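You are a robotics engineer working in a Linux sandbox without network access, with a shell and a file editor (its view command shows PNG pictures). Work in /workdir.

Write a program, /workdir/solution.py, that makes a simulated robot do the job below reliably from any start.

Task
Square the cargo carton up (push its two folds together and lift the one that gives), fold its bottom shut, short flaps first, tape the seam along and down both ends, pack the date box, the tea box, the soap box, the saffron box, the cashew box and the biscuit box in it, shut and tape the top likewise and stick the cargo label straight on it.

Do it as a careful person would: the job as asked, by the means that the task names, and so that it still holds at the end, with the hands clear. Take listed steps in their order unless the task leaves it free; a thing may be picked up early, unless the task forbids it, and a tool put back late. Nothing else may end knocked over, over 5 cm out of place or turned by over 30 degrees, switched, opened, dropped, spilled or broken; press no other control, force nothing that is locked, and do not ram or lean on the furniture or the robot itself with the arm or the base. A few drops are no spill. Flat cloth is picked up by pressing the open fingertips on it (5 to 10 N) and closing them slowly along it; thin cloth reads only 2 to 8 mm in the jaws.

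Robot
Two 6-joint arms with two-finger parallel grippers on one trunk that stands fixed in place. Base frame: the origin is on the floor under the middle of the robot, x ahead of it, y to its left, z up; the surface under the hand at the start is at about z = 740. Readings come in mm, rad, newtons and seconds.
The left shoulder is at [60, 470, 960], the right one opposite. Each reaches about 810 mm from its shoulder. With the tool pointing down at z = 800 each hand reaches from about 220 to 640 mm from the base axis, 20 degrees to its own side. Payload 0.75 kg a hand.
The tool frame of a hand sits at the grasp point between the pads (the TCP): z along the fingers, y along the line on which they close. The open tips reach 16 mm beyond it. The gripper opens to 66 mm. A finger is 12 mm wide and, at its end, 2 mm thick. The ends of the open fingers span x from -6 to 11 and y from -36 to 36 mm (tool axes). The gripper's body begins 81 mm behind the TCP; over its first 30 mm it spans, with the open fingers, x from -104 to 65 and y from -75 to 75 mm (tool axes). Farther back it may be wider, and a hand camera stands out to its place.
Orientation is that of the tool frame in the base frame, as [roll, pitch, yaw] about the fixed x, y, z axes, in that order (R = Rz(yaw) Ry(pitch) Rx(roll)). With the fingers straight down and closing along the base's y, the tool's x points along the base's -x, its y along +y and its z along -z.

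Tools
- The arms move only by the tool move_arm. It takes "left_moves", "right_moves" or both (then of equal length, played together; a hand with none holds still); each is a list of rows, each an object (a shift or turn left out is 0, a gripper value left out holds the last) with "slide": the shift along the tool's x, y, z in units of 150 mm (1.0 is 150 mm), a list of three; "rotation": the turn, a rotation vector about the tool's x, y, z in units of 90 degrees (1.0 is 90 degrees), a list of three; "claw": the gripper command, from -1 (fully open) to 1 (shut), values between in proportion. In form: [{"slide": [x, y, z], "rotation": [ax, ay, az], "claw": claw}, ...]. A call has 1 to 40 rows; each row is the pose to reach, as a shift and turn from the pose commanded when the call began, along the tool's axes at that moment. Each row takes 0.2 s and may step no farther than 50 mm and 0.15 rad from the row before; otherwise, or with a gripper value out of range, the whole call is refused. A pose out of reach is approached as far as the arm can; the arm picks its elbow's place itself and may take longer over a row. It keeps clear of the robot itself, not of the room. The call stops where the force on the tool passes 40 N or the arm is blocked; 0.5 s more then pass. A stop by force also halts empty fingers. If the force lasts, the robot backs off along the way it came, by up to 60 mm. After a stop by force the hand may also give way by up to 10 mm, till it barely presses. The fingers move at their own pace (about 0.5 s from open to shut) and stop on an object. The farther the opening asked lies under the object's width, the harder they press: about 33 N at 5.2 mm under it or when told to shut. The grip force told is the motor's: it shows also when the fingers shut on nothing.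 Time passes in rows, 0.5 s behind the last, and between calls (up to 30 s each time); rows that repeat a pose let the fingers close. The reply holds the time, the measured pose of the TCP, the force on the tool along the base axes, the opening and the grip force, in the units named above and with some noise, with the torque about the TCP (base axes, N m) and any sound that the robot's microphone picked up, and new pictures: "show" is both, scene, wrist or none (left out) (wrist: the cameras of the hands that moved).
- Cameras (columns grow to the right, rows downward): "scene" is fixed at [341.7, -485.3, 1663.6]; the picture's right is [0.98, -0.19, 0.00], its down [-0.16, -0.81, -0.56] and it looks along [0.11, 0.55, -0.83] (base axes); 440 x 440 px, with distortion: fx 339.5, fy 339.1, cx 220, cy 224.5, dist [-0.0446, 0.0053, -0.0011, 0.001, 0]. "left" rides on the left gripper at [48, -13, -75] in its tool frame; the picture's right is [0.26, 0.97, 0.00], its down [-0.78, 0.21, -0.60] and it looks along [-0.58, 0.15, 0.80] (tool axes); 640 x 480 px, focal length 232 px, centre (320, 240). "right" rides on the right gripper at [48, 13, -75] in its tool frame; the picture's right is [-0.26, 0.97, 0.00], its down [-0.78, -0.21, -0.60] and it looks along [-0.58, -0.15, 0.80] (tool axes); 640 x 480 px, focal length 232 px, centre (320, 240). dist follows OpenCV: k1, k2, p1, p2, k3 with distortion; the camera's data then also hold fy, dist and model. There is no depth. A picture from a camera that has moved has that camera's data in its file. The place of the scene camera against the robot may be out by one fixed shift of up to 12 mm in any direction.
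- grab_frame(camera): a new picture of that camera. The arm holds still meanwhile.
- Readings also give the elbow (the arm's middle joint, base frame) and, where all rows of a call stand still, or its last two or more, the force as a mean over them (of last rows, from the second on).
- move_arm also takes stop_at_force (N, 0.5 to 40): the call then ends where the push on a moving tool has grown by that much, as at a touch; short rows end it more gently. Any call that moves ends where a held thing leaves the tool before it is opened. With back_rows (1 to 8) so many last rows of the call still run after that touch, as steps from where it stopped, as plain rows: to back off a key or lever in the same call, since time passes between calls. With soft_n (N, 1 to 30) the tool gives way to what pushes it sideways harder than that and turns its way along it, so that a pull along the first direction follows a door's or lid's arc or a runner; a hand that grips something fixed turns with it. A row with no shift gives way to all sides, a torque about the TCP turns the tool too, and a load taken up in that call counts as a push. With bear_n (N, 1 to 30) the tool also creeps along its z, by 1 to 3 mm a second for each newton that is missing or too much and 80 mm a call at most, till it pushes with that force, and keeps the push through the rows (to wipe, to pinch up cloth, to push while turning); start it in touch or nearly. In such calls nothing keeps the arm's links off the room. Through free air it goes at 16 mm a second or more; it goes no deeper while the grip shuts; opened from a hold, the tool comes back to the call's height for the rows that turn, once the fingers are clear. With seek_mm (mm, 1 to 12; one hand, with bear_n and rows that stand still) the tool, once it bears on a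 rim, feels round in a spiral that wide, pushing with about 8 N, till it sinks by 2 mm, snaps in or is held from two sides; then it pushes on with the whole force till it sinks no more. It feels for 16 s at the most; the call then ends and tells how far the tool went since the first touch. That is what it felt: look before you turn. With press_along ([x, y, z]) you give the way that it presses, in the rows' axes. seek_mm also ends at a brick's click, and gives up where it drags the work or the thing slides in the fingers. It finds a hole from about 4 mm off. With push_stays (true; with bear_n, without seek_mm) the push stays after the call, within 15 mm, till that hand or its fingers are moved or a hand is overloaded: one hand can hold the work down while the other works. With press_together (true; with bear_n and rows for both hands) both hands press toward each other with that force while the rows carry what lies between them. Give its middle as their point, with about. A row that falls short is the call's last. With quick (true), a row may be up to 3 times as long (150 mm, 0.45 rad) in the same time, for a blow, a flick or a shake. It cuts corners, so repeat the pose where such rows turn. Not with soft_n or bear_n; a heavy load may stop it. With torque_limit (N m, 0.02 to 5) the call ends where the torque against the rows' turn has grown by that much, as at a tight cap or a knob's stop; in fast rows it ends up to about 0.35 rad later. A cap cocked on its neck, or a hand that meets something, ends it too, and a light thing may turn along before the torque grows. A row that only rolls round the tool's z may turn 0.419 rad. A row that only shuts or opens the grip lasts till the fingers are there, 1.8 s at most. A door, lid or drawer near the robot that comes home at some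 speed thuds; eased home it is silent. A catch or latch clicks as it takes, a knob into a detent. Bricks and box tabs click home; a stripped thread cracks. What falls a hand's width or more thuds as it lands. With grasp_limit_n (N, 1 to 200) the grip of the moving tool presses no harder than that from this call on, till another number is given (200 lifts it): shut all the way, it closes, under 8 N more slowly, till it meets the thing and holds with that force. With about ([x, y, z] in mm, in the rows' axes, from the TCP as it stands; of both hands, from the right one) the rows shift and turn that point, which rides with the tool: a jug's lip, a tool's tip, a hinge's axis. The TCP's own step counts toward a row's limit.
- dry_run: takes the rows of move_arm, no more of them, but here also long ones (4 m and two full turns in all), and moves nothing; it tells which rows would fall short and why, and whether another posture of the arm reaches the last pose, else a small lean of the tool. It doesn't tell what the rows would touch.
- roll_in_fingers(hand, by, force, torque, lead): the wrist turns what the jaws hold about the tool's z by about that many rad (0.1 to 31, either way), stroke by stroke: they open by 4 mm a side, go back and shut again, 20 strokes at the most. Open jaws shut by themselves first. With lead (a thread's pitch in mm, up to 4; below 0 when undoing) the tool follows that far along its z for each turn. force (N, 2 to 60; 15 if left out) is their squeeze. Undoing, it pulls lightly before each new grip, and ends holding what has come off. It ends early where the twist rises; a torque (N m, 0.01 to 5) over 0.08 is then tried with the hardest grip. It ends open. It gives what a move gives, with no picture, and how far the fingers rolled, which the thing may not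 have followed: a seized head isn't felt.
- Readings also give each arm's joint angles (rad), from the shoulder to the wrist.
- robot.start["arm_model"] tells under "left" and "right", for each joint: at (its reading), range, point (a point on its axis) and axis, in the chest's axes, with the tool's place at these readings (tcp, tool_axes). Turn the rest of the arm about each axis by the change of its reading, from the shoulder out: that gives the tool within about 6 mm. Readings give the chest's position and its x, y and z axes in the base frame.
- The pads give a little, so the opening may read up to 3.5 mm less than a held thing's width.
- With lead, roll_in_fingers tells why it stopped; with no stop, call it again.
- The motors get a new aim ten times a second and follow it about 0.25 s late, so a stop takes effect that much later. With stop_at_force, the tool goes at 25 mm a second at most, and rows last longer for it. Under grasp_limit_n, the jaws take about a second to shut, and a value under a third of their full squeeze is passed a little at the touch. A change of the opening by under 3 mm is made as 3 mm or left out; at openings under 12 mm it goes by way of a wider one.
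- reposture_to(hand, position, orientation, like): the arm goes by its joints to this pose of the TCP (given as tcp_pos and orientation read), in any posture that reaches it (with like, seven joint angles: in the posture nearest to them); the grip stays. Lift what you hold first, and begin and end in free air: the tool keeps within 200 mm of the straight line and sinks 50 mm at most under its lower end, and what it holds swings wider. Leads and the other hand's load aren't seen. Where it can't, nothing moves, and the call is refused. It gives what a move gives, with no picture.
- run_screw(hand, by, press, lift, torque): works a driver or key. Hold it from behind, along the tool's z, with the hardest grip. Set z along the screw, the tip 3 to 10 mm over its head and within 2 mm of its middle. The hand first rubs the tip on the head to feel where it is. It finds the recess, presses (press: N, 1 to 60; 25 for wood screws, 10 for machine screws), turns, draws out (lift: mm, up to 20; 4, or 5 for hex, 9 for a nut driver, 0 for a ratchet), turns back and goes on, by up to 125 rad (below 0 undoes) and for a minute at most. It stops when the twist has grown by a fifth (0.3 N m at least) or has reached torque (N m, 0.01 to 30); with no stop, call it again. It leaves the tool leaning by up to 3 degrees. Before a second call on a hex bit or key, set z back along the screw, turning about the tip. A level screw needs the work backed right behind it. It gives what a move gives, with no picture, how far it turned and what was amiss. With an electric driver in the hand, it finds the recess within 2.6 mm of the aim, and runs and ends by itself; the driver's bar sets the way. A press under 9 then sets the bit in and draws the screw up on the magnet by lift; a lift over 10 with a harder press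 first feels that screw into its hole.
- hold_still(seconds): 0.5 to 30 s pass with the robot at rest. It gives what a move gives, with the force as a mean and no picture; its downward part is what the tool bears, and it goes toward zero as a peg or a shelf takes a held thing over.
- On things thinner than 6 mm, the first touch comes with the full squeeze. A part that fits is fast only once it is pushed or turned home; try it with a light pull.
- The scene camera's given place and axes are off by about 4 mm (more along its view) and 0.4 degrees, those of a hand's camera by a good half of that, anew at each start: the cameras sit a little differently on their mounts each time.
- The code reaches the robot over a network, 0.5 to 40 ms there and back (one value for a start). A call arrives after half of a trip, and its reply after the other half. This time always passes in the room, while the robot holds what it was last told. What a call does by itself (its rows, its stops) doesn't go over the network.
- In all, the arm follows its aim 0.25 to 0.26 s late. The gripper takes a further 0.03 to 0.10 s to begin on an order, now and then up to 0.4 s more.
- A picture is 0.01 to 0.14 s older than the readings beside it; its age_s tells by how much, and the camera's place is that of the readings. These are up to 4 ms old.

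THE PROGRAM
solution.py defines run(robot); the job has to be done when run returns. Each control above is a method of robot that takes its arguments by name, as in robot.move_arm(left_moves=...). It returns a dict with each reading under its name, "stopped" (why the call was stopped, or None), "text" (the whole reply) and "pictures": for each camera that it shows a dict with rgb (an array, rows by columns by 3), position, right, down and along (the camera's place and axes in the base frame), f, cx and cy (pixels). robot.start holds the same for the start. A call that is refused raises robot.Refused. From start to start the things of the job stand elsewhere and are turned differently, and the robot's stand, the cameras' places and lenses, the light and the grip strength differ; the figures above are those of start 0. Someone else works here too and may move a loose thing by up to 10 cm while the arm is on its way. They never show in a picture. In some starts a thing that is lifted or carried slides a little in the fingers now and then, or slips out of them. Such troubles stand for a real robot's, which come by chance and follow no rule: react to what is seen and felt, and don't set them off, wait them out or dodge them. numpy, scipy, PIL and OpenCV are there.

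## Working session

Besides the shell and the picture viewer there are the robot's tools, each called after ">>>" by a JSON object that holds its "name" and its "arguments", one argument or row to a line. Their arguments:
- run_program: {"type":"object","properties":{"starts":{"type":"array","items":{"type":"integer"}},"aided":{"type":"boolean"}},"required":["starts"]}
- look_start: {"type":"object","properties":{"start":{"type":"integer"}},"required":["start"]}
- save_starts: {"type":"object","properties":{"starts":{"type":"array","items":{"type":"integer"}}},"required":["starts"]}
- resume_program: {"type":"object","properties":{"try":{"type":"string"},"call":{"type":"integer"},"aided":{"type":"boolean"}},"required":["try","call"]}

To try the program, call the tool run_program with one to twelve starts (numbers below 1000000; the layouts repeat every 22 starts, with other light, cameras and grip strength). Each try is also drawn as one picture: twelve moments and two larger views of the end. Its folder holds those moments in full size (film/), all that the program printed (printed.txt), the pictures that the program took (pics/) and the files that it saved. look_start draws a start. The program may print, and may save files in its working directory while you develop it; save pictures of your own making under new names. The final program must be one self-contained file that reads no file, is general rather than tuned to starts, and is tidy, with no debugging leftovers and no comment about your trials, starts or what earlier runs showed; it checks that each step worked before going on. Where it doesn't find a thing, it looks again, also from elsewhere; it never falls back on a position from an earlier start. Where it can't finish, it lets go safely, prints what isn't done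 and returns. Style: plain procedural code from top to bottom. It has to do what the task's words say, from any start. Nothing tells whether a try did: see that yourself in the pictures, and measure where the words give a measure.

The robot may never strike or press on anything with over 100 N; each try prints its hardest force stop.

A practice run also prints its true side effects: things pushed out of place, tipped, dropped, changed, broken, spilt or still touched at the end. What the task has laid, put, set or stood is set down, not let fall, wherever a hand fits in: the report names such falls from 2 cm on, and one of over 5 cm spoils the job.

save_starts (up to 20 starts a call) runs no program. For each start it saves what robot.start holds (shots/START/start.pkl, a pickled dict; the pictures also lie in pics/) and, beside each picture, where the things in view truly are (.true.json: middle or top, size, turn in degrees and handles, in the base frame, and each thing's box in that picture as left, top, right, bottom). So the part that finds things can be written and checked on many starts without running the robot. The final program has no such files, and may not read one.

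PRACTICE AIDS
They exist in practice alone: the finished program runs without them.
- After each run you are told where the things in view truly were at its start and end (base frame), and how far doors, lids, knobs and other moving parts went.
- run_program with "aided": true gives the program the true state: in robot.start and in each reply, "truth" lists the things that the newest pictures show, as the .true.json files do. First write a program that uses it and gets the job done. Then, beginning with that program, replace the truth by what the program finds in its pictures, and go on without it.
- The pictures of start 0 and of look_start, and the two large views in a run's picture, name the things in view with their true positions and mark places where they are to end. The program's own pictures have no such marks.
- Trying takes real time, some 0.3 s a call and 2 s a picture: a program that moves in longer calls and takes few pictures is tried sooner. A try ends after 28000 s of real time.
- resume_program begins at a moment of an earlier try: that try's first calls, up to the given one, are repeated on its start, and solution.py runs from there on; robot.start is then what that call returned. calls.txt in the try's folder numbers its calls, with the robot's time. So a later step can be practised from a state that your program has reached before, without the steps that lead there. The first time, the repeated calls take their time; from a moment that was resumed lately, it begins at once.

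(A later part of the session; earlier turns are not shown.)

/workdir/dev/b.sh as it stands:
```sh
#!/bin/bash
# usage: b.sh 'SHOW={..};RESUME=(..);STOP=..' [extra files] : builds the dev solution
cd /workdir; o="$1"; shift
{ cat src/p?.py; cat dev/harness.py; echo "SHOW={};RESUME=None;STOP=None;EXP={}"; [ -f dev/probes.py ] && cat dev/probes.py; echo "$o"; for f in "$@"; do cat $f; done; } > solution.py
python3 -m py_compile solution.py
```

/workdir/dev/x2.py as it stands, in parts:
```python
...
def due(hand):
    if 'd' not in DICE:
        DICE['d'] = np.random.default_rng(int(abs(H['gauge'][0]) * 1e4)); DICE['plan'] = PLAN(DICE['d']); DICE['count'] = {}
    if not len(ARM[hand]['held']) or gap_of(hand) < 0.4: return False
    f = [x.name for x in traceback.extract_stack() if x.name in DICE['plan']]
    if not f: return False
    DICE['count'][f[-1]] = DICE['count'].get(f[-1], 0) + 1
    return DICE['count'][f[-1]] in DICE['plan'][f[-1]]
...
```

```bash
cd /workdir; sed -i "s/np.random.default_rng(int(abs(H\['gauge'\]\[0\]) \* 1e4))/np.random.default_rng(int(abs(LINK['robot'].start['right_tcp_pos'][0] * 1e3 + LINK['robot'].start['left_tcp_pos'][2] * 10)))/" dev/x2.py; grep -n default_rng dev/x2.py | cut -c1-200
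echo "PLAN=lambda d:{'carry_by_flap':[1] if d.random()<0.4 else [], 'lay_tape':[1] if d.random()<0.65 else [], 'lay_box':[int(d.integers(1,7))] if d.random()<0.8 else []}; STOP='slide'" > /tmp/plan.py
dev/b.sh "SHOW={}" dev/x2.py /tmp/plan.py; tail -2 solution.py | cut -c1-200
(for p in 1 2 3; do python3 dev/dr.py all -p $p; done > /tmp/dry_p.txt 2>&1 &) 
```

```text
9:        DICE['d'] = np.random.default_rng(int(abs(LINK['robot'].start['right_tcp_pos'][0] * 1e3 + LINK['robot'].start['left_tcp_pos'][2] * 10))); DICE['plan'] = PLAN(DICE['d']); DICE['count'] = {}
    return _glide(hand, *poses, **k)
PLAN=lambda d:{'carry_by_flap':[1] if d.random()<0.4 else [], 'lay_tape':[1] if d.random()<0.65 else [], 'lay_box':[int(d.integers(1,7))] if d.random()<0.8 else []}; STOP='slide'
```

>>> {"name": "run_program", "arguments": {
  "starts": [67,68,69,70,71,72,73,74,75,76,77,78],
  "aided": true
}}

```text
start 67: the program ran to its end; ended at 481 s after 216 calls; force stops 0; side effects: none; picture: runs/091_start67/film.png
truly, at the start (base frame, mm): cargo carton middle [430.0, 120.0, 742.0], turned -99.0 degrees; date box middle [340.0, 359.0, 758.0], turned -89.0 degrees; cargo carton inside top [386.0, 127.0, 828.0], turned -99.0 degrees; tea box middle [338.0, 503.0, 760.0], turned 104.0 degrees; soap box middle [477.0, 490.0, 755.0], turned -65.0 degrees; saffron box middle [623.0, 468.0, 751.0], turned 160.0 degrees; cashew box middle [508.0, 305.0, 759.0], turned 14.0 degrees; biscuit box middle [724.0, 366.0, 757.0], turned -143.0 degrees; cargo label middle [371.0, -295.0, 815.0], turned -60.0 degrees; cargo carton back bottom flap middle [311.0, -34.0, 752.0], turned to 0.0 degrees (shut 90.0, open 0.0); cargo carton right bottom flap middle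 [310.0, -69.0, 745.0], turned to -0.0 degrees (shut 90.0, open 0.0); cargo carton back wall middle [404.0, -48.0, 752.0], turned to 178.0 degrees (shut 90.0, open 0.0); cargo carton front bottom flap middle [337.0, 134.0, 742.0], turned to 0.0 degrees (shut 90.0, open 0.0); cargo carton right wall middle [399.0, -83.0, 745.0], turned to 2.0 degrees (shut 90.0, open 0.0); cargo carton left bottom flap middle [346.0, 168.0, 749.0], turned to 0.0 degrees (shut 90.0, open 0.0); cargo carton left wall middle [435.0, 155.0, 749.0], turned to 2.0 degrees (shut 90.0, open 0.0)
truly, at the end (base frame, mm): cargo carton middle [349.0, -109.0, 876.0], turned -32.0 degrees; date box middle [340.0, 359.0, 758.0], turned -89.0 degrees; tea box middle [338.0, 503.0, 760.0], turned 104.0 degrees; soap box middle [477.0, 490.0, 755.0], turned -65.0 degrees; saffron box middle [623.0, 468.0, 751.0], turned 160.0 degrees; cashew box middle [508.0, 305.0, 759.0], turned 14.0 degrees; biscuit box middle [724.0, 366.0, 757.0], turned -143.0 degrees; cargo label middle [371.0, -295.0, 815.0], turned -60.0 degrees; label feeder middle [393.0, -282.0, 777.0], turned -60.0 degrees; cargo carton front bottom flap middle [367.0, -80.0, 953.0], turned to 53.1 degrees (shut 90.0, open 0.0); red tape gun middle [567.0, -540.0, 767.0], turned 157.0 degrees; cargo carton right bottom flap middle [465.0, -77.0, 924.0], turned to 88.9 degrees (shut 90.0, open 0.0); cargo carton front top flap middle [350.0, -108.0, 783.0], turned to 2.1 degrees (shut 90.0, open 0.0); cargo carton right wall middle [501.0, -101.0, 876.0], turned to 87.8 degrees (shut 90.0, open 0.0); cargo carton left wall middle [294.0, 28.0, 876.0], turned to 87.8 degrees (shut 90.0, open 0.0); cargo carton left bottom flap middle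 [330.0, 3.0, 924.0], turned to 88.9 degrees (shut 90.0, open 0.0)
truly, parts that move: cargo carton back bottom flap turns from 90 (shut) to 0 (open) degrees: 0 at the start, -2.8 to 90.3 on the way, 53.1 at the end; cargo carton right bottom flap turns from 90 (shut) to 0 (open) degrees: -0 at the start, -0 to 111.5 on the way, 88.9 at the end; cargo carton back wall turns from 90 (shut) to 0 (open) degrees: 178 at the start, 45 to 178 on the way, 92.2 at the end; cargo carton front bottom flap turns from 90 (shut) to 0 (open) degrees: 0 at the start, -1.5 to 90.3 on the way, 53.1 at the end; cargo carton right wall turns from 90 (shut) to 0 (open) degrees: 2 at the start, 2 to 135 on the way, 87.8 at the end; cargo carton left bottom flap turns from 90 (shut) to 0 (open) degrees: 0 at the start, 0 to 108.1 on the way, 88.9 at the end; cargo carton left wall turns from 90 (shut) to 0 (open) degrees: 2 at the start, 2 to 109.1 on the way, 87.8 at the end; cargo carton left top flap turns from 90 (shut) to 0 (open) degrees: 0 at the start, 0 to 0 on the way, -0 at the end
Taping is broken off, as the tape gun slipped.
Stopped, as the gun is nowhere to be seen. Not done: tape1, flip, pack, slide, shut2, tape2, label, home.

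start 68: the program ran to its end; ended at 457 s after 208 calls; force stops 0; side effects: none; picture: runs/091_start68/film.png
truly, at the start (base frame, mm): cargo carton middle [429.0, 113.0, 742.0], turned -90.0 degrees; date box middle [290.0, 383.0, 758.0], turned 61.0 degrees; cargo carton inside top [385.0, 113.0, 828.0], turned -90.0 degrees; tea box middle [294.0, 512.0, 760.0], turned -140.0 degrees; soap box middle [408.0, 487.0, 755.0], turned -170.0 degrees; saffron box middle [554.0, 280.0, 751.0], turned -179.0 degrees; cashew box middle [462.0, 308.0, 759.0], turned 63.0 degrees; biscuit box middle [582.0, 381.0, 757.0], turned -111.0 degrees; cargo label middle [302.0, -287.0, 815.0], turned -119.0 degrees; cargo carton back bottom flap middle [334.0, -56.0, 752.0], turned to 0.0 degrees (shut 90.0, open 0.0); cargo carton back wall middle [428.0, -57.0, 752.0], turned to 178.0 degrees (shut 90.0, open 0.0); cargo carton front bottom flap middle [335.0, 113.0, 742.0], turned to 0.0 degrees (shut 90.0, open 0.0); cargo carton left bottom flap middle [339.0, 149.0, 749.0], turned to 0.0 degrees (shut 90.0, open 0.0); cargo carton left wall middle [429.0, 148.0, 749.0], turned to 2.0 degrees (shut 90.0, open 0.0); cargo carton back top flap middle [522.0, -58.0, 752.0], turned to 0.0 degrees (shut 90.0, open 0.0); cargo carton front top flap middle [523.0, 112.0, 742.0], turned to 0.0 degrees (shut 90.0, open 0.0)
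truly, at the end (base frame, mm): cargo carton middle [352.0, -113.0, 876.0], turned -33.0 degrees; date box middle [290.0, 383.0, 758.0], turned 61.0 degrees; tea box middle [294.0, 512.0, 760.0], turned -140.0 degrees; soap box middle [408.0, 487.0, 755.0], turned -170.0 degrees; saffron box middle [554.0, 280.0, 751.0], turned -179.0 degrees; cashew box middle [462.0, 308.0, 759.0], turned 63.0 degrees; biscuit box middle [582.0, 381.0, 757.0], turned -111.0 degrees; cargo label middle [302.0, -287.0, 815.0], turned -119.0 degrees; label feeder middle [325.0, -300.0, 777.0], turned -119.0 degrees; red tape gun middle [543.0, -473.0, 767.0], turned 119.0 degrees; cargo carton front bottom flap middle [371.0, -85.0, 953.0], turned to 53.1 degrees (shut 90.0, open 0.0); cargo carton right bottom flap middle [469.0, -85.0, 924.0], turned to 88.9 degrees (shut 90.0, open 0.0); cargo carton front top flap middle [353.0, -112.0, 783.0], turned to 2.0 degrees (shut 90.0, open 0.0); cargo carton left wall middle [301.0, 25.0, 876.0], turned to 87.9 degrees (shut 90.0, open 0.0); cargo carton left bottom flap middle [336.0, 0.0, 924.0], turned to 88.9 degrees (shut 90.0, open 0.0)
truly, parts that move: cargo carton back bottom flap turns from 90 (shut) to 0 (open) degrees: 0 at the start, -2.9 to 90.3 on the way, 53.1 at the end; cargo carton back wall turns from 90 (shut) to 0 (open) degrees: 178 at the start, 45 to 178 on the way, 92.1 at the end; cargo carton front bottom flap turns from 90 (shut) to 0 (open) degrees: 0 at the start, -1.5 to 90.3 on the way, 53.1 at the end; cargo carton left bottom flap turns from 90 (shut) to 0 (open) degrees: 0 at the start, 0 to 112.1 on the way, 88.9 at the end; cargo carton left wall turns from 90 (shut) to 0 (open) degrees: 2 at the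 start, 2 to 109.7 on the way, 87.9 at the end; cargo carton back top flap turns from 90 (shut) to 0 (open) degrees: 0 at the start, -1.4 to 0 on the way, -0.8 at the end; cargo carton front top flap turns from 90 (shut) to 0 (open) degrees: 0 at the start, 0 to 4.8 on the way, 2 at the end; cargo carton left top flap turns from 90 (shut) to 0 (open) degrees: 0 at the start, 0 to 0 on the way, -0 at the end
Taping is broken off, as the tape gun slipped.
Stopped, as the gun is nowhere to be seen. Not done: tape1, flip, pack, slide, shut2, tape2, label, home.

start 69: the program ran to its end; ended at 1619 s after 735 calls; force stops 0; side effects: none; picture: runs/091_start69/film.png
truly, at the start (base frame, mm): cargo carton middle [370.0, 135.0, 742.0], turned -90.0 degrees; date box middle [521.0, 504.0, 758.0], turned 2.0 degrees; cargo carton inside top [325.0, 135.0, 828.0], turned -90.0 degrees; tea box middle [239.0, 525.0, 760.0], turned 174.0 degrees; soap box middle [248.0, 326.0, 755.0], turned -170.0 degrees; saffron box middle [358.0, 539.0, 751.0], turned 24.0 degrees; cashew box middle [583.0, 352.0, 759.0], turned -19.0 degrees; biscuit box middle [385.0, 344.0, 757.0], turned 34.0 degrees; cargo label middle [270.0, -265.0, 815.0], turned -90.0 degrees; cargo carton back bottom flap middle [276.0, -35.0, 752.0], turned to 0.0 degrees (shut 90.0, open 0.0); cargo carton back wall middle [370.0, -35.0, 752.0], turned to 178.0 degrees (shut 90.0, open 0.0); cargo carton front bottom flap middle [276.0, 135.0, 742.0], turned to 0.0 degrees (shut 90.0, open 0.0); cargo carton left bottom flap middle [280.0, 170.0, 749.0], turned to 0.0 degrees (shut 90.0, open 0.0); cargo carton left wall middle [370.0, 170.0, 749.0], turned to 2.0 degrees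 (shut 90.0, open 0.0); cargo carton back top flap middle [464.0, -35.0, 752.0], turned to 0.0 degrees (shut 90.0, open 0.0); cargo carton front top flap middle [464.0, 135.0, 742.0], turned to 0.0 degrees (shut 90.0, open 0.0)
truly, at the end (base frame, mm): cargo carton middle [348.0, -110.0, 876.0], turned -33.0 degrees; date box middle [521.0, 504.0, 758.0], turned 2.0 degrees; tea box middle [239.0, 525.0, 760.0], turned 174.0 degrees; soap box middle [248.0, 326.0, 755.0], turned -170.0 degrees; saffron box middle [358.0, 539.0, 751.0], turned 24.0 degrees; cashew box middle [583.0, 352.0, 759.0], turned -19.0 degrees; biscuit box middle [385.0, 344.0, 757.0], turned 34.0 degrees; cargo label middle [270.0, -265.0, 815.0], turned -90.0 degrees; label feeder middle [296.0, -265.0, 777.0], turned -90.0 degrees; red tape gun middle [514.0, -516.0, 767.0], turned 153.0 degrees; cargo carton front bottom flap middle [367.0, -81.0, 953.0], turned to 53.1 degrees (shut 90.0, open 0.0); cargo carton right bottom flap middle [465.0, -81.0, 924.0], turned to 88.9 degrees (shut 90.0, open 0.0); cargo carton front top flap middle [349.0, -109.0, 783.0], turned to 2.1 degrees (shut 90.0, open 0.0); cargo carton right wall middle [500.0, -106.0, 876.0], turned to 87.9 degrees (shut 90.0, open 0.0); cargo carton left wall middle [296.0, 27.0, 876.0], turned to 87.9 degrees (shut 90.0, open 0.0); cargo carton left bottom flap middle [331.0, 2.0, 924.0], turned to 88.9 degrees (shut 90.0, open 0.0)
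truly, parts that move: cargo carton back bottom flap turns from 90 (shut) to 0 (open) degrees: 0 at the start, -2.7 to 90.3 on the way, 53.1 at the end; cargo carton back wall turns from 90 (shut) to 0 (open) degrees: 178 at the start, 45 to 178 on the way, 92.1 at the end; cargo carton front bottom flap turns from 90 (shut) to 0 (open) degrees: 0 at the start, -1.5 to 90.3 on the way, 53.1 at the end; cargo carton left bottom flap turns from 90 (shut) to 0 (open) degrees: 0 at the start, 0 to 110.7 on the way, 88.9 at the end; cargo carton left wall turns from 90 (shut) to 0 (open) degrees: 2 at the start, 2 to 110 on the way, 87.9 at the end; cargo carton back top flap turns from 90 (shut) to 0 (open) degrees: 0 at the start, -1 to 0.6 on the way, -0.7 at the end; cargo carton front top flap turns from 90 (shut) to 0 (open) degrees: 0 at the start, 0 to 6.1 on the way, 2.1 at the end; cargo carton left top flap turns from 90 (shut) to 0 (open) degrees: 0 at the start, 0 to 0 on the way, 0 at the end
Taping is broken off, as the tape gun slipped.
Stopped, as the tape gun cannot be picked up. Not done: tape1, flip, pack, slide, shut2, tape2, label, home.

start 70: the program ran to its end; ended at 451 s after 196 calls; force stops 0; side effects: none; picture: runs/091_start70/film.png
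truly, at the start (base frame, mm): cargo carton middle [420.0, 135.0, 742.0], turned -90.0 degrees; date box middle [324.0, 538.0, 758.0], turned -164.0 degrees; cargo carton inside top [375.0, 135.0, 828.0], turned -90.0 degrees; tea box middle [292.0, 448.0, 760.0], turned 0.0 degrees; soap box middle [536.0, 332.0, 755.0], turned 65.0 degrees; saffron box middle [446.0, 390.0, 751.0], turned 57.0 degrees; cashew box middle [449.0, 533.0, 759.0], turned -35.0 degrees; biscuit box middle [617.0, 482.0, 757.0], turned -31.0 degrees; cargo label middle [320.0, -265.0, 815.0], turned -90.0 degrees; cargo carton back bottom flap middle [326.0, -35.0, 752.0], turned to 0.0 degrees (shut 90.0, open 0.0); cargo carton right bottom flap middle [330.0, -70.0, 745.0], turned to -0.0 degrees (shut 90.0, open 0.0); cargo carton back wall middle [420.0, -35.0, 752.0], turned to 178.0 degrees (shut 90.0, open 0.0); cargo carton front bottom flap middle [326.0, 135.0, 742.0], turned to 0.0 degrees (shut 90.0, open 0.0); cargo carton right wall middle [420.0, -70.0, 745.0], turned to 2.0 degrees (shut 90.0, open 0.0); cargo carton left bottom flap middle [330.0, 170.0, 749.0], turned to 0.0 degrees (shut 90.0, open 0.0); cargo carton left wall middle [420.0, 170.0, 749.0], turned to 2.0 degrees (shut 90.0, open 0.0)
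truly, at the end (base frame, mm): cargo carton middle [345.0, -106.0, 876.0], turned -35.0 degrees; date box middle [324.0, 538.0, 758.0], turned -164.0 degrees; tea box middle [292.0, 448.0, 760.0], turned 0.0 degrees; soap box middle [536.0, 332.0, 755.0], turned 65.0 degrees; saffron box middle [446.0, 390.0, 751.0], turned 57.0 degrees; cashew box middle [449.0, 533.0, 759.0], turned -35.0 degrees; biscuit box middle [617.0, 482.0, 757.0], turned -31.0 degrees; cargo label middle [320.0, -265.0, 815.0], turned -90.0 degrees; label feeder middle [346.0, -265.0, 777.0], turned -90.0 degrees; cargo carton front bottom flap middle [365.0, -78.0, 953.0], turned to 52.9 degrees (shut 90.0, open 0.0); red tape gun middle [554.0, -553.0, 767.0], turned 152.0 degrees; cargo carton right bottom flap middle [461.0, -81.0, 925.0], turned to 88.3 degrees (shut 90.0, open 0.0); cargo carton right wall middle [496.0, -106.0, 876.0], turned to 88.9 degrees (shut 90.0, open 0.0); cargo carton front top flap middle [346.0, -104.0, 783.0], turned to 2.2 degrees (shut 90.0, open 0.0); cargo carton left wall middle [298.0, 35.0, 876.0], turned to 88.9 degrees (shut 90.0, open 0.0); cargo carton left bottom flap middle [332.0, 9.0, 925.0], turned to 88.3 degrees (shut 90.0, open 0.0)
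truly, parts that move: cargo carton back bottom flap turns from 90 (shut) to 0 (open) degrees: 0 at the start, -2.6 to 90.3 on the way, 52.9 at the end; cargo carton right bottom flap turns from 90 (shut) to 0 (open) degrees: -0 at the start, -0 to 111.9 on the way, 88.3 at the end; cargo carton back wall turns from 90 (shut) to 0 (open) degrees: 178 at the start, 45 to 178 on the way, 91.1 at the end; cargo carton front bottom flap turns from 90 (shut) to 0 (open) degrees: 0 at the start, -1.5 to 90.3 on the way, 52.9 at the end; cargo carton right wall turns from 90 (shut) to 0 (open) degrees: 2 at the start, 2 to 135 on the way, 88.9 at the end; cargo carton left bottom flap turns from 90 (shut) to 0 (open) degrees: 0 at the start, 0 to 114.2 on the way, 88.3 at the end; cargo carton left wall turns from 90 (shut) to 0 (open) degrees: 2 at the start, 2 to 108.9 on the way, 88.9 at the end; cargo carton left top flap turns from 90 (shut) to 0 (open) degrees: 0 at the start, 0 to 0 on the way, 0 at the end
Taping is broken off, as the tape gun slipped.
Stopped, as the gun is nowhere to be seen. Not done: tape1, flip, pack, slide, shut2, tape2, label, home.

start 71: the program ran to its end; ended at 828 s after 408 calls; force stops 0; side effects: none; picture: runs/091_start71/film.png
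truly, at the start (base frame, mm): cargo carton middle [391.0, 111.0, 742.0], turned -79.0 degrees; date box middle [371.0, 381.0, 758.0], turned -1.0 degrees; cargo carton inside top [348.0, 102.0, 828.0], turned -79.0 degrees; tea box middle [385.0, 488.0, 760.0], turned -61.0 degrees; soap box middle [492.0, 331.0, 755.0], turned 116.0 degrees; saffron box middle [520.0, 480.0, 751.0], turned 95.0 degrees; cashew box middle [629.0, 328.0, 759.0], turned -159.0 degrees; biscuit box middle [660.0, 454.0, 757.0], turned 52.0 degrees; cargo label middle [411.0, -323.0, 815.0], turned -65.0 degrees; cargo carton back bottom flap middle [333.0, -74.0, 752.0], turned to 0.0 degrees (shut 90.0, open 0.0); cargo carton back wall middle [425.0, -55.0, 752.0], turned to 178.0 degrees (shut 90.0, open 0.0); cargo carton front bottom flap middle [299.0, 93.0, 742.0], turned to 0.0 degrees (shut 90.0, open 0.0); cargo carton left bottom flap middle [296.0, 128.0, 749.0], turned to 0.0 degrees (shut 90.0, open 0.0); cargo carton left wall middle [384.0, 146.0, 749.0], turned to 2.0 degrees (shut 90.0, open 0.0); cargo carton back top flap middle [517.0, -37.0, 752.0], turned to 0.0 degrees (shut 90.0, open 0.0); cargo carton front top flap middle [483.0, 130.0, 742.0], turned to 0.0 degrees (shut 90.0, open 0.0)
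truly, at the end (base frame, mm): cargo carton middle [481.0, 0.0, 792.0], turned -94.0 degrees; date box middle [354.0, 60.0, 765.0], turned 86.0 degrees; cargo carton inside top [394.0, 6.0, 748.0], turned -94.0 degrees; tea box middle [435.0, 58.0, 767.0], turned -95.0 degrees; soap box middle [342.0, -43.0, 762.0], turned -86.0 degrees; saffron box middle [425.0, -49.0, 758.0], turned -95.0 degrees; cashew box middle [339.0, -50.0, 796.0], turned 92.0 degrees; biscuit box middle [430.0, -54.0, 787.0], turned -94.0 degrees; cargo label middle [411.0, -323.0, 815.0], turned -65.0 degrees; cargo carton back top flap middle [306.0, 6.0, 886.0], turned to -1.5 degrees (shut 90.0, open 0.0); cargo carton left top flap middle [402.0, 125.0, 882.0], turned to 0.0 degrees (shut 90.0, open 0.0); cargo carton front top flap middle [481.0, 0.0, 886.0], turned to 0.3 degrees (shut 90.0, open 0.0); cargo carton right top flap middle [386.0, -118.0, 882.0], turned to -0.0 degrees (shut 90.0, open 0.0); cargo carton left wall middle [402.0, 125.0, 792.0], turned to 87.8 degrees (shut 90.0, open 0.0); cargo carton back wall middle [307.0, 6.0, 792.0], turned to 92.2 degrees (shut 90.0, open 0.0); cargo carton left bottom flap middle [401.0, 82.0, 746.0], turned to 89.8 degrees (shut 90.0, open 0.0)
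truly, parts that move: cargo carton back bottom flap turns from 90 (shut) to 0 (open) degrees: 0 at the start, -2.4 to 90.3 on the way, 90.2 at the end; cargo carton back wall turns from 90 (shut) to 0 (open) degrees: 178 at the start, 45 to 178 on the way, 92.2 at the end; cargo carton front bottom flap turns from 90 (shut) to 0 (open) degrees: 0 at the start, -1.5 to 90.3 on the way, 90.1 at the end; cargo carton left bottom flap turns from 90 (shut) to 0 (open) degrees: 0 at the start, 0 to 112.2 on the way, 89.8 at the end; cargo carton left wall turns from 90 (shut) to 0 (open) degrees: 2 at the start, 2 to 106.7 on the way, 87.8 at the end; cargo carton back top flap turns from 90 (shut) to 0 (open) degrees: 0 at the start, -2.3 to 0.2 on the way, -1.5 at the end; cargo carton front top flap turns from 90 (shut) to 0 (open) degrees: 0 at the start, -0.2 to 2.7 on the way, 0.3 at the end; cargo carton left top flap turns from 90 (shut) to 0 (open) degrees: 0 at the start, 0 to 0 on the way, 0 at the end

start 72: the program ran to its end; ended at 236 s after 112 calls; force stops 0; side effects: none; picture: runs/091_start72/film.png
truly, at the start (base frame, mm): cargo carton middle [370.0, 135.0, 742.0], turned -90.0 degrees; date box middle [316.0, 339.0, 758.0], turned 102.0 degrees; cargo carton inside top [325.0, 135.0, 828.0], turned -90.0 degrees; tea box middle [427.0, 528.0, 760.0], turned 1.0 degrees; soap box middle [300.0, 471.0, 755.0], turned -113.0 degrees; saffron box middle [415.0, 425.0, 751.0], turned -153.0 degrees; cashew box middle [538.0, 314.0, 759.0], turned -122.0 degrees; biscuit box middle [564.0, 505.0, 757.0], turned -43.0 degrees; cargo label middle [270.0, -265.0, 815.0], turned -90.0 degrees; cargo carton back bottom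 flap middle [276.0, -35.0, 752.0], turned to 0.0 degrees (shut 90.0, open 0.0); cargo carton front bottom flap middle [276.0, 135.0, 742.0], turned to 0.0 degrees (shut 90.0, open 0.0); cargo carton back wall middle [370.0, -35.0, 752.0], turned to 178.0 degrees (shut 90.0, open 0.0); cargo carton left bottom flap middle [280.0, 170.0, 749.0], turned to 0.0 degrees (shut 90.0, open 0.0); cargo carton left wall middle [370.0, 170.0, 749.0], turned to 2.0 degrees (shut 90.0, open 0.0); cargo carton back top flap middle [464.0, -35.0, 752.0], turned to 0.0 degrees (shut 90.0, open 0.0); cargo carton front top flap middle [464.0, 135.0, 742.0], turned to 0.0 degrees (shut 90.0, open 0.0)
truly, at the end (base frame, mm): cargo carton middle [368.0, -13.0, 742.0], turned -52.0 degrees; date box middle [316.0, 339.0, 758.0], turned 102.0 degrees; tea box middle [427.0, 528.0, 760.0], turned 1.0 degrees; soap box middle [300.0, 471.0, 755.0], turned -113.0 degrees; saffron box middle [415.0, 425.0, 751.0], turned -153.0 degrees; cashew box middle [538.0, 314.0, 759.0], turned -122.0 degrees; biscuit box middle [564.0, 505.0, 757.0], turned -43.0 degrees; cargo label middle [270.0, -265.0, 815.0], turned -90.0 degrees; label feeder middle [296.0, -265.0, 777.0], turned -90.0 degrees; cargo carton right bottom flap middle [377.0, -171.0, 828.0], turned to 0.8 degrees (shut 90.0, open 0.0); red tape gun middle [523.0, -371.0, 769.0], turned 80.0 degrees; cargo carton back bottom flap middle [305.0, -85.0, 915.0], turned to -0.4 degrees (shut 90.0, open 0.0); cargo carton left top flap middle [368.0, 132.0, 828.0], turned to 0.0 degrees (shut 90.0, open 0.0); cargo carton right wall middle [448.0, -116.0, 828.0], turned to 84.0 degrees (shut 90.0, open 0.0); cargo carton left wall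 middle [298.0, 76.0, 828.0], turned to 84.0 degrees (shut 90.0, open 0.0); cargo carton back wall middle [378.0, -27.0, 915.0], turned to 96.0 degrees (shut 90.0, open 0.0)
truly, parts that move: cargo carton back bottom flap turns from 90 (shut) to 0 (open) degrees: 0 at the start, -5.4 to 0 on the way, -0.4 at the end; cargo carton front bottom flap turns from 90 (shut) to 0 (open) degrees: 0 at the start, 0 to 0 on the way, 0 at the end; cargo carton back wall turns from 90 (shut) to 0 (open) degrees: 178 at the start, 45 to 178 on the way, 96 at the end; cargo carton left bottom flap turns from 90 (shut) to 0 (open) degrees: 0 at the start, 0 to 0 on the way, 0 at the end; cargo carton left wall turns from 90 (shut) to 0 (open) degrees: 2 at the start, 2 to 103.2 on the way, 84 at the end; cargo carton back top flap turns from 90 (shut) to 0 (open) degrees: 0 at the start, 0 to 0.3 on the way, 0.3 at the end; cargo carton front top flap turns from 90 (shut) to 0 (open) degrees: 0 at the start, 0 to 0 on the way, 0 at the end; cargo carton left top flap turns from 90 (shut) to 0 (open) degrees: 0 at the start, 0 to 0 on the way, 0 at the end
Stopped, as a pose is out of the left arm's reach. Not done: stand, shut1, tape1, flip, pack, slide, shut2, tape2, label, home.

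start 73: the program ran to its end; ended at 266 s after 120 calls; force stops 0; side effects: none; picture: runs/091_start73/film.png
truly, at the start (base frame, mm): cargo carton middle [370.0, 135.0, 742.0], turned -90.0 degrees; date box middle [290.0, 411.0, 758.0], turned -66.0 degrees; cargo carton inside top [325.0, 135.0, 828.0], turned -90.0 degrees; tea box middle [267.0, 519.0, 760.0], turned -13.0 degrees; soap box middle [424.0, 399.0, 755.0], turned 39.0 degrees; saffron box middle [404.0, 505.0, 751.0], turned 114.0 degrees; cashew box middle [531.0, 314.0, 759.0], turned 1.0 degrees; biscuit box middle [526.0, 511.0, 757.0], turned 32.0 degrees; cargo label middle [270.0, -265.0, 815.0], turned -90.0 degrees; cargo carton back bottom flap middle [276.0, -35.0, 752.0], turned to 0.0 degrees (shut 90.0, open 0.0); cargo carton front bottom flap middle [276.0, 135.0, 742.0], turned to 0.0 degrees (shut 90.0, open 0.0); cargo carton left bottom flap middle [280.0, 170.0, 749.0], turned to 0.0 degrees (shut 90.0, open 0.0); cargo carton back wall middle [370.0, -35.0, 752.0], turned to 178.0 degrees (shut 90.0, open 0.0); cargo carton left wall middle [370.0, 170.0, 749.0], turned to 2.0 degrees (shut 90.0, open 0.0); cargo carton back top flap middle [464.0, -35.0, 752.0], turned to 0.0 degrees (shut 90.0, open 0.0); cargo carton front top flap middle [464.0, 135.0, 742.0], turned to 0.0 degrees (shut 90.0, open 0.0)
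truly, at the end (base frame, mm): cargo carton middle [367.0, -37.0, 778.0], turned -47.0 degrees; date box middle [290.0, 411.0, 758.0], turned -66.0 degrees; tea box middle [267.0, 519.0, 760.0], turned -13.0 degrees; soap box middle [424.0, 399.0, 755.0], turned 39.0 degrees; saffron box middle [404.0, 505.0, 751.0], turned 114.0 degrees; cashew box middle [532.0, 314.0, 759.0], turned 1.0 degrees; biscuit box middle [526.0, 511.0, 757.0], turned 32.0 degrees; cargo label middle [270.0, -265.0, 815.0], turned -90.0 degrees; cargo carton right bottom flap middle [381.0, -170.0, 898.0], turned to -0.0 degrees (shut 90.0, open 0.0); label feeder middle [296.0, -265.0, 777.0], turned -90.0 degrees; red tape gun middle [523.0, -371.0, 769.0], turned 80.0 degrees; cargo carton back bottom flap middle [294.0, -72.0, 958.0], turned to -0.7 degrees (shut 90.0, open 0.0); cargo carton right wall middle [447.0, -109.0, 890.0], turned to 84.9 degrees (shut 90.0, open 0.0); cargo carton left top flap middle [350.0, 124.0, 829.0], turned to -0.0 degrees (shut 90.0, open 0.0); cargo carton front bottom flap middle [298.0, -100.0, 788.0], turned to 1.9 degrees (shut 90.0, open 0.0); cargo carton left wall middle [283.0, 63.0, 837.0], turned to 84.9 degrees (shut 90.0, open 0.0)
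truly, parts that move: cargo carton back bottom flap turns from 90 (shut) to 0 (open) degrees: 0 at the start, -4.4 to 0 on the way, -0.7 at the end; cargo carton front bottom flap turns from 90 (shut) to 0 (open) degrees: 0 at the start, 0 to 1.9 on the way, 1.9 at the end; cargo carton left bottom flap turns from 90 (shut) to 0 (open) degrees: 0 at the start, 0 to 0 on the way, 0 at the end; cargo carton back wall turns from 90 (shut) to 0 (open) degrees: 178 at the start, 45 to 178 on the way, 95.1 at the end; cargo carton left wall turns from 90 (shut) to 0 (open) degrees: 2 at the start, 2 to 135 on the way, 84.9 at the end; cargo carton back top flap turns from 90 (shut) to 0 (open) degrees: 0 at the start, 0 to 0 on the way, 0 at the end; cargo carton front top flap turns from 90 (shut) to 0 (open) degrees: 0 at the start, 0 to 0 on the way, 0 at the end; cargo carton left top flap turns from 90 (shut) to 0 (open) degrees: 0 at the start, 0 to 0 on the way, -0 at the end
Stopped, as the carton is not to be seen as it should be. Not done: stand, shut1, tape1, flip, pack, slide, shut2, tape2, label, home.

start 74: the program ran to its end; ended at 806 s after 404 calls; force stops 0; side effects: none; picture: runs/091_start74/film.png
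truly, at the start (base frame, mm): cargo carton middle [470.0, 135.0, 742.0], turned -90.0 degrees; date box middle [332.0, 373.0, 758.0], turned -104.0 degrees; cargo carton inside top [425.0, 135.0, 828.0], turned -90.0 degrees; tea box middle [381.0, 504.0, 760.0], turned -41.0 degrees; soap box middle [436.0, 312.0, 755.0], turned -176.0 degrees; saffron box middle [507.0, 466.0, 751.0], turned -133.0 degrees; cashew box middle [668.0, 293.0, 759.0], turned -90.0 degrees; biscuit box middle [719.0, 415.0, 757.0], turned 42.0 degrees; cargo label middle [370.0, -265.0, 815.0], turned -90.0 degrees; cargo carton back bottom flap middle [376.0, -35.0, 752.0], turned to 0.0 degrees (shut 90.0, open 0.0); cargo carton front bottom flap middle [376.0, 135.0, 742.0], turned to 0.0 degrees (shut 90.0, open 0.0); cargo carton left bottom flap middle [380.0, 170.0, 749.0], turned to 0.0 degrees (shut 90.0, open 0.0); cargo carton back wall middle [470.0, -35.0, 752.0], turned to 178.0 degrees (shut 90.0, open 0.0); cargo carton left wall middle [470.0, 170.0, 749.0], turned to 2.0 degrees (shut 90.0, open 0.0); cargo carton back top flap middle [564.0, -35.0, 752.0], turned to 0.0 degrees (shut 90.0, open 0.0); label feeder middle [396.0, -265.0, 777.0], turned -90.0 degrees
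truly, at the end (base frame, mm): cargo carton middle [483.0, 10.0, 792.0], turned -93.0 degrees; date box middle [358.0, 63.0, 765.0], turned -91.0 degrees; cargo carton inside top [396.0, 14.0, 748.0], turned -93.0 degrees; tea box middle [438.0, 57.0, 767.0], turned -92.0 degrees; soap box middle [352.0, -39.0, 762.0], turned -87.0 degrees; saffron box middle [425.0, -35.0, 758.0], turned -93.0 degrees; cashew box middle [344.0, -39.0, 796.0], turned -92.0 degrees; biscuit box middle [441.0, -43.0, 787.0], turned -92.0 degrees; cargo label middle [370.0, -265.0, 815.0], turned -90.0 degrees; cargo carton back top flap middle [309.0, 12.0, 886.0], turned to -0.4 degrees (shut 90.0, open 0.0); cargo carton left top flap middle [402.0, 133.0, 882.0], turned to 0.0 degrees (shut 90.0, open 0.0); cargo carton front top flap middle [483.0, 10.0, 886.0], turned to -0.4 degrees (shut 90.0, open 0.0); cargo carton right top flap middle [390.0, -111.0, 882.0], turned to -0.0 degrees (shut 90.0, open 0.0); cargo carton left wall middle [402.0, 133.0, 792.0], turned to 87.7 degrees (shut 90.0, open 0.0); cargo carton back wall middle [309.0, 12.0, 792.0], turned to 92.3 degrees (shut 90.0, open 0.0); cargo carton left bottom flap middle [402.0, 89.0, 746.0], turned to 89.8 degrees (shut 90.0, open 0.0)
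truly, parts that move: cargo carton back bottom flap turns from 90 (shut) to 0 (open) degrees: 0 at the start, -2.6 to 90.3 on the way, 90.2 at the end; cargo carton front bottom flap turns from 90 (shut) to 0 (open) degrees: 0 at the start, -1.5 to 90.3 on the way, 90.1 at the end; cargo carton left bottom flap turns from 90 (shut) to 0 (open) degrees: 0 at the start, 0 to 112.4 on the way, 89.8 at the end; cargo carton back wall turns from 90 (shut) to 0 (open) degrees: 178 at the start, 45 to 178 on the way, 92.3 at the end; cargo carton left wall turns from 90 (shut) to 0 (open) degrees: 2 at the start, 2 to 111.3 on the way, 87.7 at the end; cargo carton back top flap turns from 90 (shut) to 0 (open) degrees: 0 at the start, -1.9 to 0.5 on the way, -0.4 at the end; cargo carton left top flap turns from 90 (shut) to 0 (open) degrees: 0 at the start, 0 to 0 on the way, 0 at the end; cargo carton front top flap turns from 90 (shut) to 0 (open) degrees: 0 at the start, -0.4 to 5.5 on the way, -0.4 at the end
Taping is broken off, as the tape gun slipped.

start 75: the program ran to its end; ended at 262 s after 120 calls; force stops 0; side effects: parcel front bottom is still touched; picture: runs/091_start75/film.png
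truly, at the start (base frame, mm): cargo carton middle [470.0, 135.0, 742.0], turned -90.0 degrees; date box middle [371.0, 329.0, 758.0], turned -19.0 degrees; cargo carton inside top [425.0, 135.0, 828.0], turned -90.0 degrees; tea box middle [377.0, 463.0, 760.0], turned 9.0 degrees; soap box middle [562.0, 521.0, 755.0], turned 177.0 degrees; saffron box middle [665.0, 215.0, 751.0], turned 65.0 degrees; cashew box middle [525.0, 334.0, 759.0], turned -3.0 degrees; biscuit box middle [581.0, 437.0, 757.0], turned 15.0 degrees; cargo label middle [370.0, -265.0, 815.0], turned -90.0 degrees; cargo carton back bottom flap middle [376.0, -35.0, 752.0], turned to 0.0 degrees (shut 90.0, open 0.0); cargo carton right bottom flap middle [380.0, -70.0, 745.0], turned to -0.0 degrees (shut 90.0, open 0.0); cargo carton front bottom flap middle [376.0, 135.0, 742.0], turned to 0.0 degrees (shut 90.0, open 0.0); cargo carton left bottom flap middle [380.0, 170.0, 749.0], turned to 0.0 degrees (shut 90.0, open 0.0); cargo carton back wall middle [470.0, -35.0, 752.0], turned to 178.0 degrees (shut 90.0, open 0.0); cargo carton right wall middle [470.0, -70.0, 745.0], turned to 2.0 degrees (shut 90.0, open 0.0); cargo carton left wall middle [470.0, 170.0, 749.0], turned to 2.0 degrees (shut 90.0, open 0.0)
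truly, at the end (base frame, mm): cargo carton middle [293.0, 116.0, 794.0], turned -123.0 degrees; date box middle [371.0, 329.0, 758.0], turned -19.0 degrees; tea box middle [377.0, 463.0, 760.0], turned 9.0 degrees; soap box middle [562.0, 521.0, 755.0], turned 177.0 degrees; saffron box middle [665.0, 215.0, 751.0], turned 65.0 degrees; cashew box middle [525.0, 334.0, 759.0], turned -3.0 degrees; biscuit box middle [581.0, 437.0, 757.0], turned 15.0 degrees; cargo label middle [370.0, -265.0, 815.0], turned -90.0 degrees; cargo carton left bottom flap middle [315.0, 266.0, 877.0], turned to -0.0 degrees (shut 90.0, open 0.0); cargo carton back bottom flap middle [273.0, 168.0, 984.0], turned to -0.9 degrees (shut 90.0, open 0.0); cargo carton left wall middle [385.0, 215.0, 855.0], turned to 88.9 degrees (shut 90.0, open 0.0); label feeder middle [396.0, -265.0, 777.0], turned -90.0 degrees; cargo carton back wall middle [346.0, 115.0, 960.0], turned to 91.1 degrees (shut 90.0, open 0.0); cargo carton left top flap middle [456.0, 164.0, 832.0], turned to -0.0 degrees (shut 90.0, open 0.0); cargo carton right bottom flap middle [184.0, 66.0, 922.0], turned to 0.0 degrees (shut 90.0, open 0.0); cargo carton back top flap middle [419.0, 61.0, 936.0], turned to 0.2 degrees (shut 90.0, open 0.0)
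truly, parts that move: cargo carton back bottom flap turns from 90 (shut) to 0 (open) degrees: 0 at the start, -0.9 to 1.9 on the way, -0.9 at the end; cargo carton right bottom flap turns from 90 (shut) to 0 (open) degrees: -0 at the start, -0 to -0 on the way, 0 at the end; cargo carton front bottom flap turns from 90 (shut) to 0 (open) degrees: 0 at the start, 0 to 1 on the way, 1 at the end; cargo carton left bottom flap turns from 90 (shut) to 0 (open) degrees: 0 at the start, 0 to 0 on the way, -0 at the end; cargo carton back wall turns from 90 (shut) to 0 (open) degrees: 178 at the start, 45 to 178 on the way, 91.1 at the end; cargo carton right wall turns from 90 (shut) to 0 (open) degrees: 2 at the start, 2 to 135 on the way, 88.9 at the end; cargo carton left wall turns from 90 (shut) to 0 (open) degrees: 2 at the start, 2 to 107.5 on the way, 88.9 at the end; cargo carton left top flap turns from 90 (shut) to 0 (open) degrees: 0 at the start, 0 to 0 on the way, -0 at the end
Stopped, as the carton is not to be seen as it should be. Not done: stand, shut1, tape1, flip, pack, slide, shut2, tape2, label, home.

start 76: the program ran to its end; ended at 874 s after 416 calls; force stops 0; side effects: none; picture: runs/091_start76/film.png
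truly, at the start (base frame, mm): cargo carton middle [464.0, 135.0, 742.0], turned -81.0 degrees; date box middle [304.0, 358.0, 758.0], turned 167.0 degrees; cargo carton inside top [420.0, 127.0, 828.0], turned -81.0 degrees; tea box middle [302.0, 529.0, 760.0], turned 18.0 degrees; soap box middle [516.0, 559.0, 755.0], turned 137.0 degrees; saffron box middle [488.0, 324.0, 751.0], turned -160.0 degrees; cashew box middle [672.0, 368.0, 759.0], turned -86.0 degrees; biscuit box middle [462.0, 410.0, 757.0], turned -14.0 degrees; cargo label middle [356.0, -259.0, 815.0], turned -108.0 degrees; cargo carton back bottom flap middle [400.0, -48.0, 752.0], turned to 0.0 degrees (shut 90.0, open 0.0); cargo carton front bottom flap middle [372.0, 119.0, 742.0], turned to 0.0 degrees (shut 90.0, open 0.0); cargo carton left bottom flap middle [370.0, 155.0, 749.0], turned to 0.0 degrees (shut 90.0, open 0.0); cargo carton back wall middle [492.0, -33.0, 752.0], turned to 178.0 degrees (shut 90.0, open 0.0); cargo carton left wall middle [459.0, 169.0, 749.0], turned to 2.0 degrees (shut 90.0, open 0.0); label feeder middle [381.0, -267.0, 777.0], turned -108.0 degrees; cargo carton back top flap middle [585.0, -17.0, 752.0], turned to 0.0 degrees (shut 90.0, open 0.0)
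truly, at the end (base frame, mm): cargo carton middle [485.0, 11.0, 792.0], turned -93.0 degrees; date box middle [361.0, 63.0, 765.0], turned -92.0 degrees; cargo carton inside top [398.0, 15.0, 748.0], turned -93.0 degrees; tea box middle [440.0, 59.0, 767.0], turned -93.0 degrees; soap box middle [350.0, -42.0, 762.0], turned -82.0 degrees; saffron box middle [434.0, -38.0, 758.0], turned 89.0 degrees; cashew box middle [343.0, -41.0, 796.0], turned -88.0 degrees; biscuit box middle [435.0, -50.0, 787.0], turned -92.0 degrees; cargo label middle [356.0, -259.0, 815.0], turned -108.0 degrees; cargo carton back top flap middle [310.0, 13.0, 886.0], turned to -1.2 degrees (shut 90.0, open 0.0); cargo carton front top flap middle [485.0, 11.0, 886.0], turned to 0.0 degrees (shut 90.0, open 0.0); cargo carton left top flap middle [404.0, 134.0, 882.0], turned to 0.0 degrees (shut 90.0, open 0.0); cargo carton right top flap middle [393.0, -110.0, 882.0], turned to -0.0 degrees (shut 90.0, open 0.0); cargo carton back wall middle [311.0, 13.0, 792.0], turned to 91.9 degrees (shut 90.0, open 0.0); cargo carton left wall middle [404.0, 134.0, 792.0], turned to 88.1 degrees (shut 90.0, open 0.0); cargo carton left bottom flap middle [403.0, 90.0, 746.0], turned to 89.9 degrees (shut 90.0, open 0.0)
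truly, parts that move: cargo carton back bottom flap turns from 90 (shut) to 0 (open) degrees: 0 at the start, -2.6 to 90.3 on the way, 90.1 at the end; cargo carton front bottom flap turns from 90 (shut) to 0 (open) degrees: 0 at the start, -1.5 to 90.3 on the way, 90.1 at the end; cargo carton left bottom flap turns from 90 (shut) to 0 (open) degrees: 0 at the start, 0 to 113.4 on the way, 89.9 at the end; cargo carton back wall turns from 90 (shut) to 0 (open) degrees: 178 at the start, 45 to 178 on the way, 91.9 at the end; cargo carton left wall turns from 90 (shut) to 0 (open) degrees: 2 at the start, 2 to 109.8 on the way, 88.1 at the end; cargo carton back top flap turns from 90 (shut) to 0 (open) degrees: 0 at the start, -4.7 to 0 on the way, -1.2 at the end; cargo carton left top flap turns from 90 (shut) to 0 (open) degrees: 0 at the start, 0 to 0 on the way, 0 at the end; cargo carton front top flap turns from 90 (shut) to 0 (open) degrees: 0 at the start, 0 to 8.2 on the way, 0 at the end
Taping is broken off, as the tape gun slipped.

start 77: the program ran to its end; ended at 451 s after 194 calls; force stops 0; side effects: none; picture: runs/091_start77/film.png
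truly, at the start (base frame, mm): cargo carton middle [311.0, 112.0, 742.0], turned -89.0 degrees; date box middle [289.0, 347.0, 758.0], turned -81.0 degrees; cargo carton inside top [266.0, 112.0, 828.0], turned -89.0 degrees; tea box middle [246.0, 534.0, 760.0], turned -135.0 degrees; soap box middle [415.0, 323.0, 755.0], turned -93.0 degrees; saffron box middle [369.0, 468.0, 751.0], turned -90.0 degrees; cashew box middle [502.0, 335.0, 759.0], turned 113.0 degrees; biscuit box middle [506.0, 547.0, 757.0], turned 141.0 degrees; cargo label middle [298.0, -289.0, 815.0], turned -72.0 degrees; cargo carton back wall middle [312.0, -58.0, 752.0], turned to 178.0 degrees (shut 90.0, open 0.0); cargo carton back bottom flap middle [218.0, -59.0, 752.0], turned to 0.0 degrees (shut 90.0, open 0.0); cargo carton back top flap middle [406.0, -57.0, 752.0], turned to 0.0 degrees (shut 90.0, open 0.0); cargo carton front bottom flap middle [217.0, 111.0, 742.0], turned to 0.0 degrees (shut 90.0, open 0.0); cargo carton left wall middle [310.0, 147.0, 749.0], turned to 2.0 degrees (shut 90.0, open 0.0); cargo carton left bottom flap middle [220.0, 147.0, 749.0], turned to 0.0 degrees (shut 90.0, open 0.0); cargo carton front top flap middle [405.0, 113.0, 742.0], turned to 0.0 degrees (shut 90.0, open 0.0)
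truly, at the end (base frame, mm): cargo carton middle [340.0, -110.0, 876.0], turned -33.0 degrees; date box middle [289.0, 347.0, 758.0], turned -81.0 degrees; tea box middle [246.0, 534.0, 760.0], turned -135.0 degrees; soap box middle [415.0, 323.0, 755.0], turned -93.0 degrees; saffron box middle [369.0, 468.0, 751.0], turned -90.0 degrees; cashew box middle [502.0, 335.0, 759.0], turned 113.0 degrees; biscuit box middle [506.0, 547.0, 757.0], turned 141.0 degrees; cargo label middle [298.0, -289.0, 815.0], turned -72.0 degrees; label feeder middle [323.0, -281.0, 777.0], turned -72.0 degrees; red tape gun middle [489.0, -513.0, 767.0], turned 112.0 degrees; cargo carton front bottom flap middle [359.0, -81.0, 953.0], turned to 53.1 degrees (shut 90.0, open 0.0); cargo carton right bottom flap middle [457.0, -81.0, 924.0], turned to 88.9 degrees (shut 90.0, open 0.0); cargo carton front top flap middle [341.0, -109.0, 783.0], turned to 2.1 degrees (shut 90.0, open 0.0); cargo carton left wall middle [289.0, 28.0, 876.0], turned to 87.8 degrees (shut 90.0, open 0.0); cargo carton left bottom flap middle [324.0, 2.0, 924.0], turned to 88.9 degrees (shut 90.0, open 0.0); cargo carton back wall middle [441.0, 31.0, 876.0], turned to 92.2 degrees (shut 90.0, open 0.0)
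truly, parts that move: cargo carton back wall turns from 90 (shut) to 0 (open) degrees: 178 at the start, 45 to 178 on the way, 92.2 at the end; cargo carton back bottom flap turns from 90 (shut) to 0 (open) degrees: 0 at the start, -2.5 to 90.3 on the way, 53.1 at the end; cargo carton back top flap turns from 90 (shut) to 0 (open) degrees: 0 at the start, -1.4 to 0 on the way, -0.8 at the end; cargo carton front bottom flap turns from 90 (shut) to 0 (open) degrees: 0 at the start, -1.5 to 90.3 on the way, 53.1 at the end; cargo carton left wall turns from 90 (shut) to 0 (open) degrees: 2 at the start, 2 to 109.5 on the way, 87.8 at the end; cargo carton left bottom flap turns from 90 (shut) to 0 (open) degrees: 0 at the start, 0 to 112.2 on the way, 88.9 at the end; cargo carton front top flap turns from 90 (shut) to 0 (open) degrees: 0 at the start, 0 to 6.3 on the way, 2.1 at the end; cargo carton left top flap turns from 90 (shut) to 0 (open) degrees: 0 at the start, 0 to 0 on the way, 0 at the end
Taping is broken off, as the tape gun slipped.
Stopped, as the gun is nowhere to be seen. Not done: tape1, flip, pack, slide, shut2, tape2, label, home.

start 78: the program ran to its end; ended at 426 s after 191 calls; force stops 0; side effects: none; picture: runs/091_start78/film.png
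truly, at the start (base frame, mm): cargo carton middle [376.0, 77.0, 742.0], turned -76.0 degrees; date box middle [337.0, 308.0, 758.0], turned -19.0 degrees; cargo carton inside top [333.0, 66.0, 828.0], turned -76.0 degrees; tea box middle [338.0, 442.0, 760.0], turned -9.0 degrees; soap box middle [393.0, 540.0, 755.0], turned -132.0 degrees; saffron box middle [554.0, 480.0, 751.0], turned -97.0 degrees; cashew box middle [465.0, 319.0, 759.0], turned -86.0 degrees; biscuit box middle [614.0, 360.0, 757.0], turned 22.0 degrees; cargo label middle [321.0, -319.0, 815.0], turned -60.0 degrees; cargo carton front bottom flap middle [285.0, 53.0, 742.0], turned to 0.0 degrees (shut 90.0, open 0.0); cargo carton left bottom flap middle [280.0, 88.0, 749.0], turned to 0.0 degrees (shut 90.0, open 0.0); cargo carton back bottom flap middle [327.0, -111.0, 752.0], turned to 0.0 degrees (shut 90.0, open 0.0); cargo carton left wall middle [367.0, 111.0, 749.0], turned to 2.0 degrees (shut 90.0, open 0.0); cargo carton back wall middle [418.0, -88.0, 752.0], turned to 178.0 degrees (shut 90.0, open 0.0); cargo carton left top flap middle [454.0, 133.0, 749.0], turned to 0.0 degrees (shut 90.0, open 0.0); cargo carton front top flap middle [467.0, 100.0, 742.0], turned to 0.0 degrees (shut 90.0, open 0.0)
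truly, at the end (base frame, mm): cargo carton middle [343.0, -103.0, 876.0], turned -32.0 degrees; date box middle [337.0, 308.0, 758.0], turned -19.0 degrees; cargo carton inside top [390.0, -30.0, 921.0], turned -32.0 degrees; tea box middle [338.0, 442.0, 760.0], turned -9.0 degrees; soap box middle [393.0, 540.0, 755.0], turned -132.0 degrees; saffron box middle [554.0, 480.0, 751.0], turned -97.0 degrees; cashew box middle [465.0, 319.0, 759.0], turned -86.0 degrees; biscuit box middle [614.0, 360.0, 757.0], turned 22.0 degrees; cargo label middle [321.0, -319.0, 815.0], turned -60.0 degrees; label feeder middle [343.0, -306.0, 777.0], turned -60.0 degrees; cargo carton front bottom flap middle [362.0, -74.0, 953.0], turned to 53.1 degrees (shut 90.0, open 0.0); red tape gun middle [565.0, -594.0, 767.0], turned 146.0 degrees; cargo carton right bottom flap middle [460.0, -72.0, 924.0], turned to 88.9 degrees (shut 90.0, open 0.0); cargo carton front top flap middle [344.0, -102.0, 783.0], turned to 2.0 degrees (shut 90.0, open 0.0); cargo carton left wall middle [289.0, 34.0, 876.0], turned to 87.9 degrees (shut 90.0, open 0.0); cargo carton left bottom flap middle [325.0, 10.0, 924.0], turned to 88.9 degrees (shut 90.0, open 0.0)
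truly, parts that move: cargo carton front bottom flap turns from 90 (shut) to 0 (open) degrees: 0 at the start, -1.5 to 90.3 on the way, 53.1 at the end; cargo carton left bottom flap turns from 90 (shut) to 0 (open) degrees: 0 at the start, 0 to 114.7 on the way, 88.9 at the end; cargo carton back bottom flap turns from 90 (shut) to 0 (open) degrees: 0 at the start, -2.5 to 90.3 on the way, 53.1 at the end; cargo carton left wall turns from 90 (shut) to 0 (open) degrees: 2 at the start, 2 to 108.3 on the way, 87.9 at the end; cargo carton back wall turns from 90 (shut) to 0 (open) degrees: 178 at the start, 45 to 178 on the way, 92.1 at the end; cargo carton left top flap turns from 90 (shut) to 0 (open) degrees: 0 at the start, 0 to 0 on the way, 0 at the end; cargo carton front top flap turns from 90 (shut) to 0 (open) degrees: 0 at the start, 0 to 4.6 on the way, 2 at the end; cargo carton back top flap turns from 90 (shut) to 0 (open) degrees: 0 at the start, -2.4 to 0 on the way, -2.1 at the end
Taping is broken off, as the tape gun slipped.
Stopped, as the gun is nowhere to be seen. Not done: tape1, flip, pack, slide, shut2, tape2, label, home.
```

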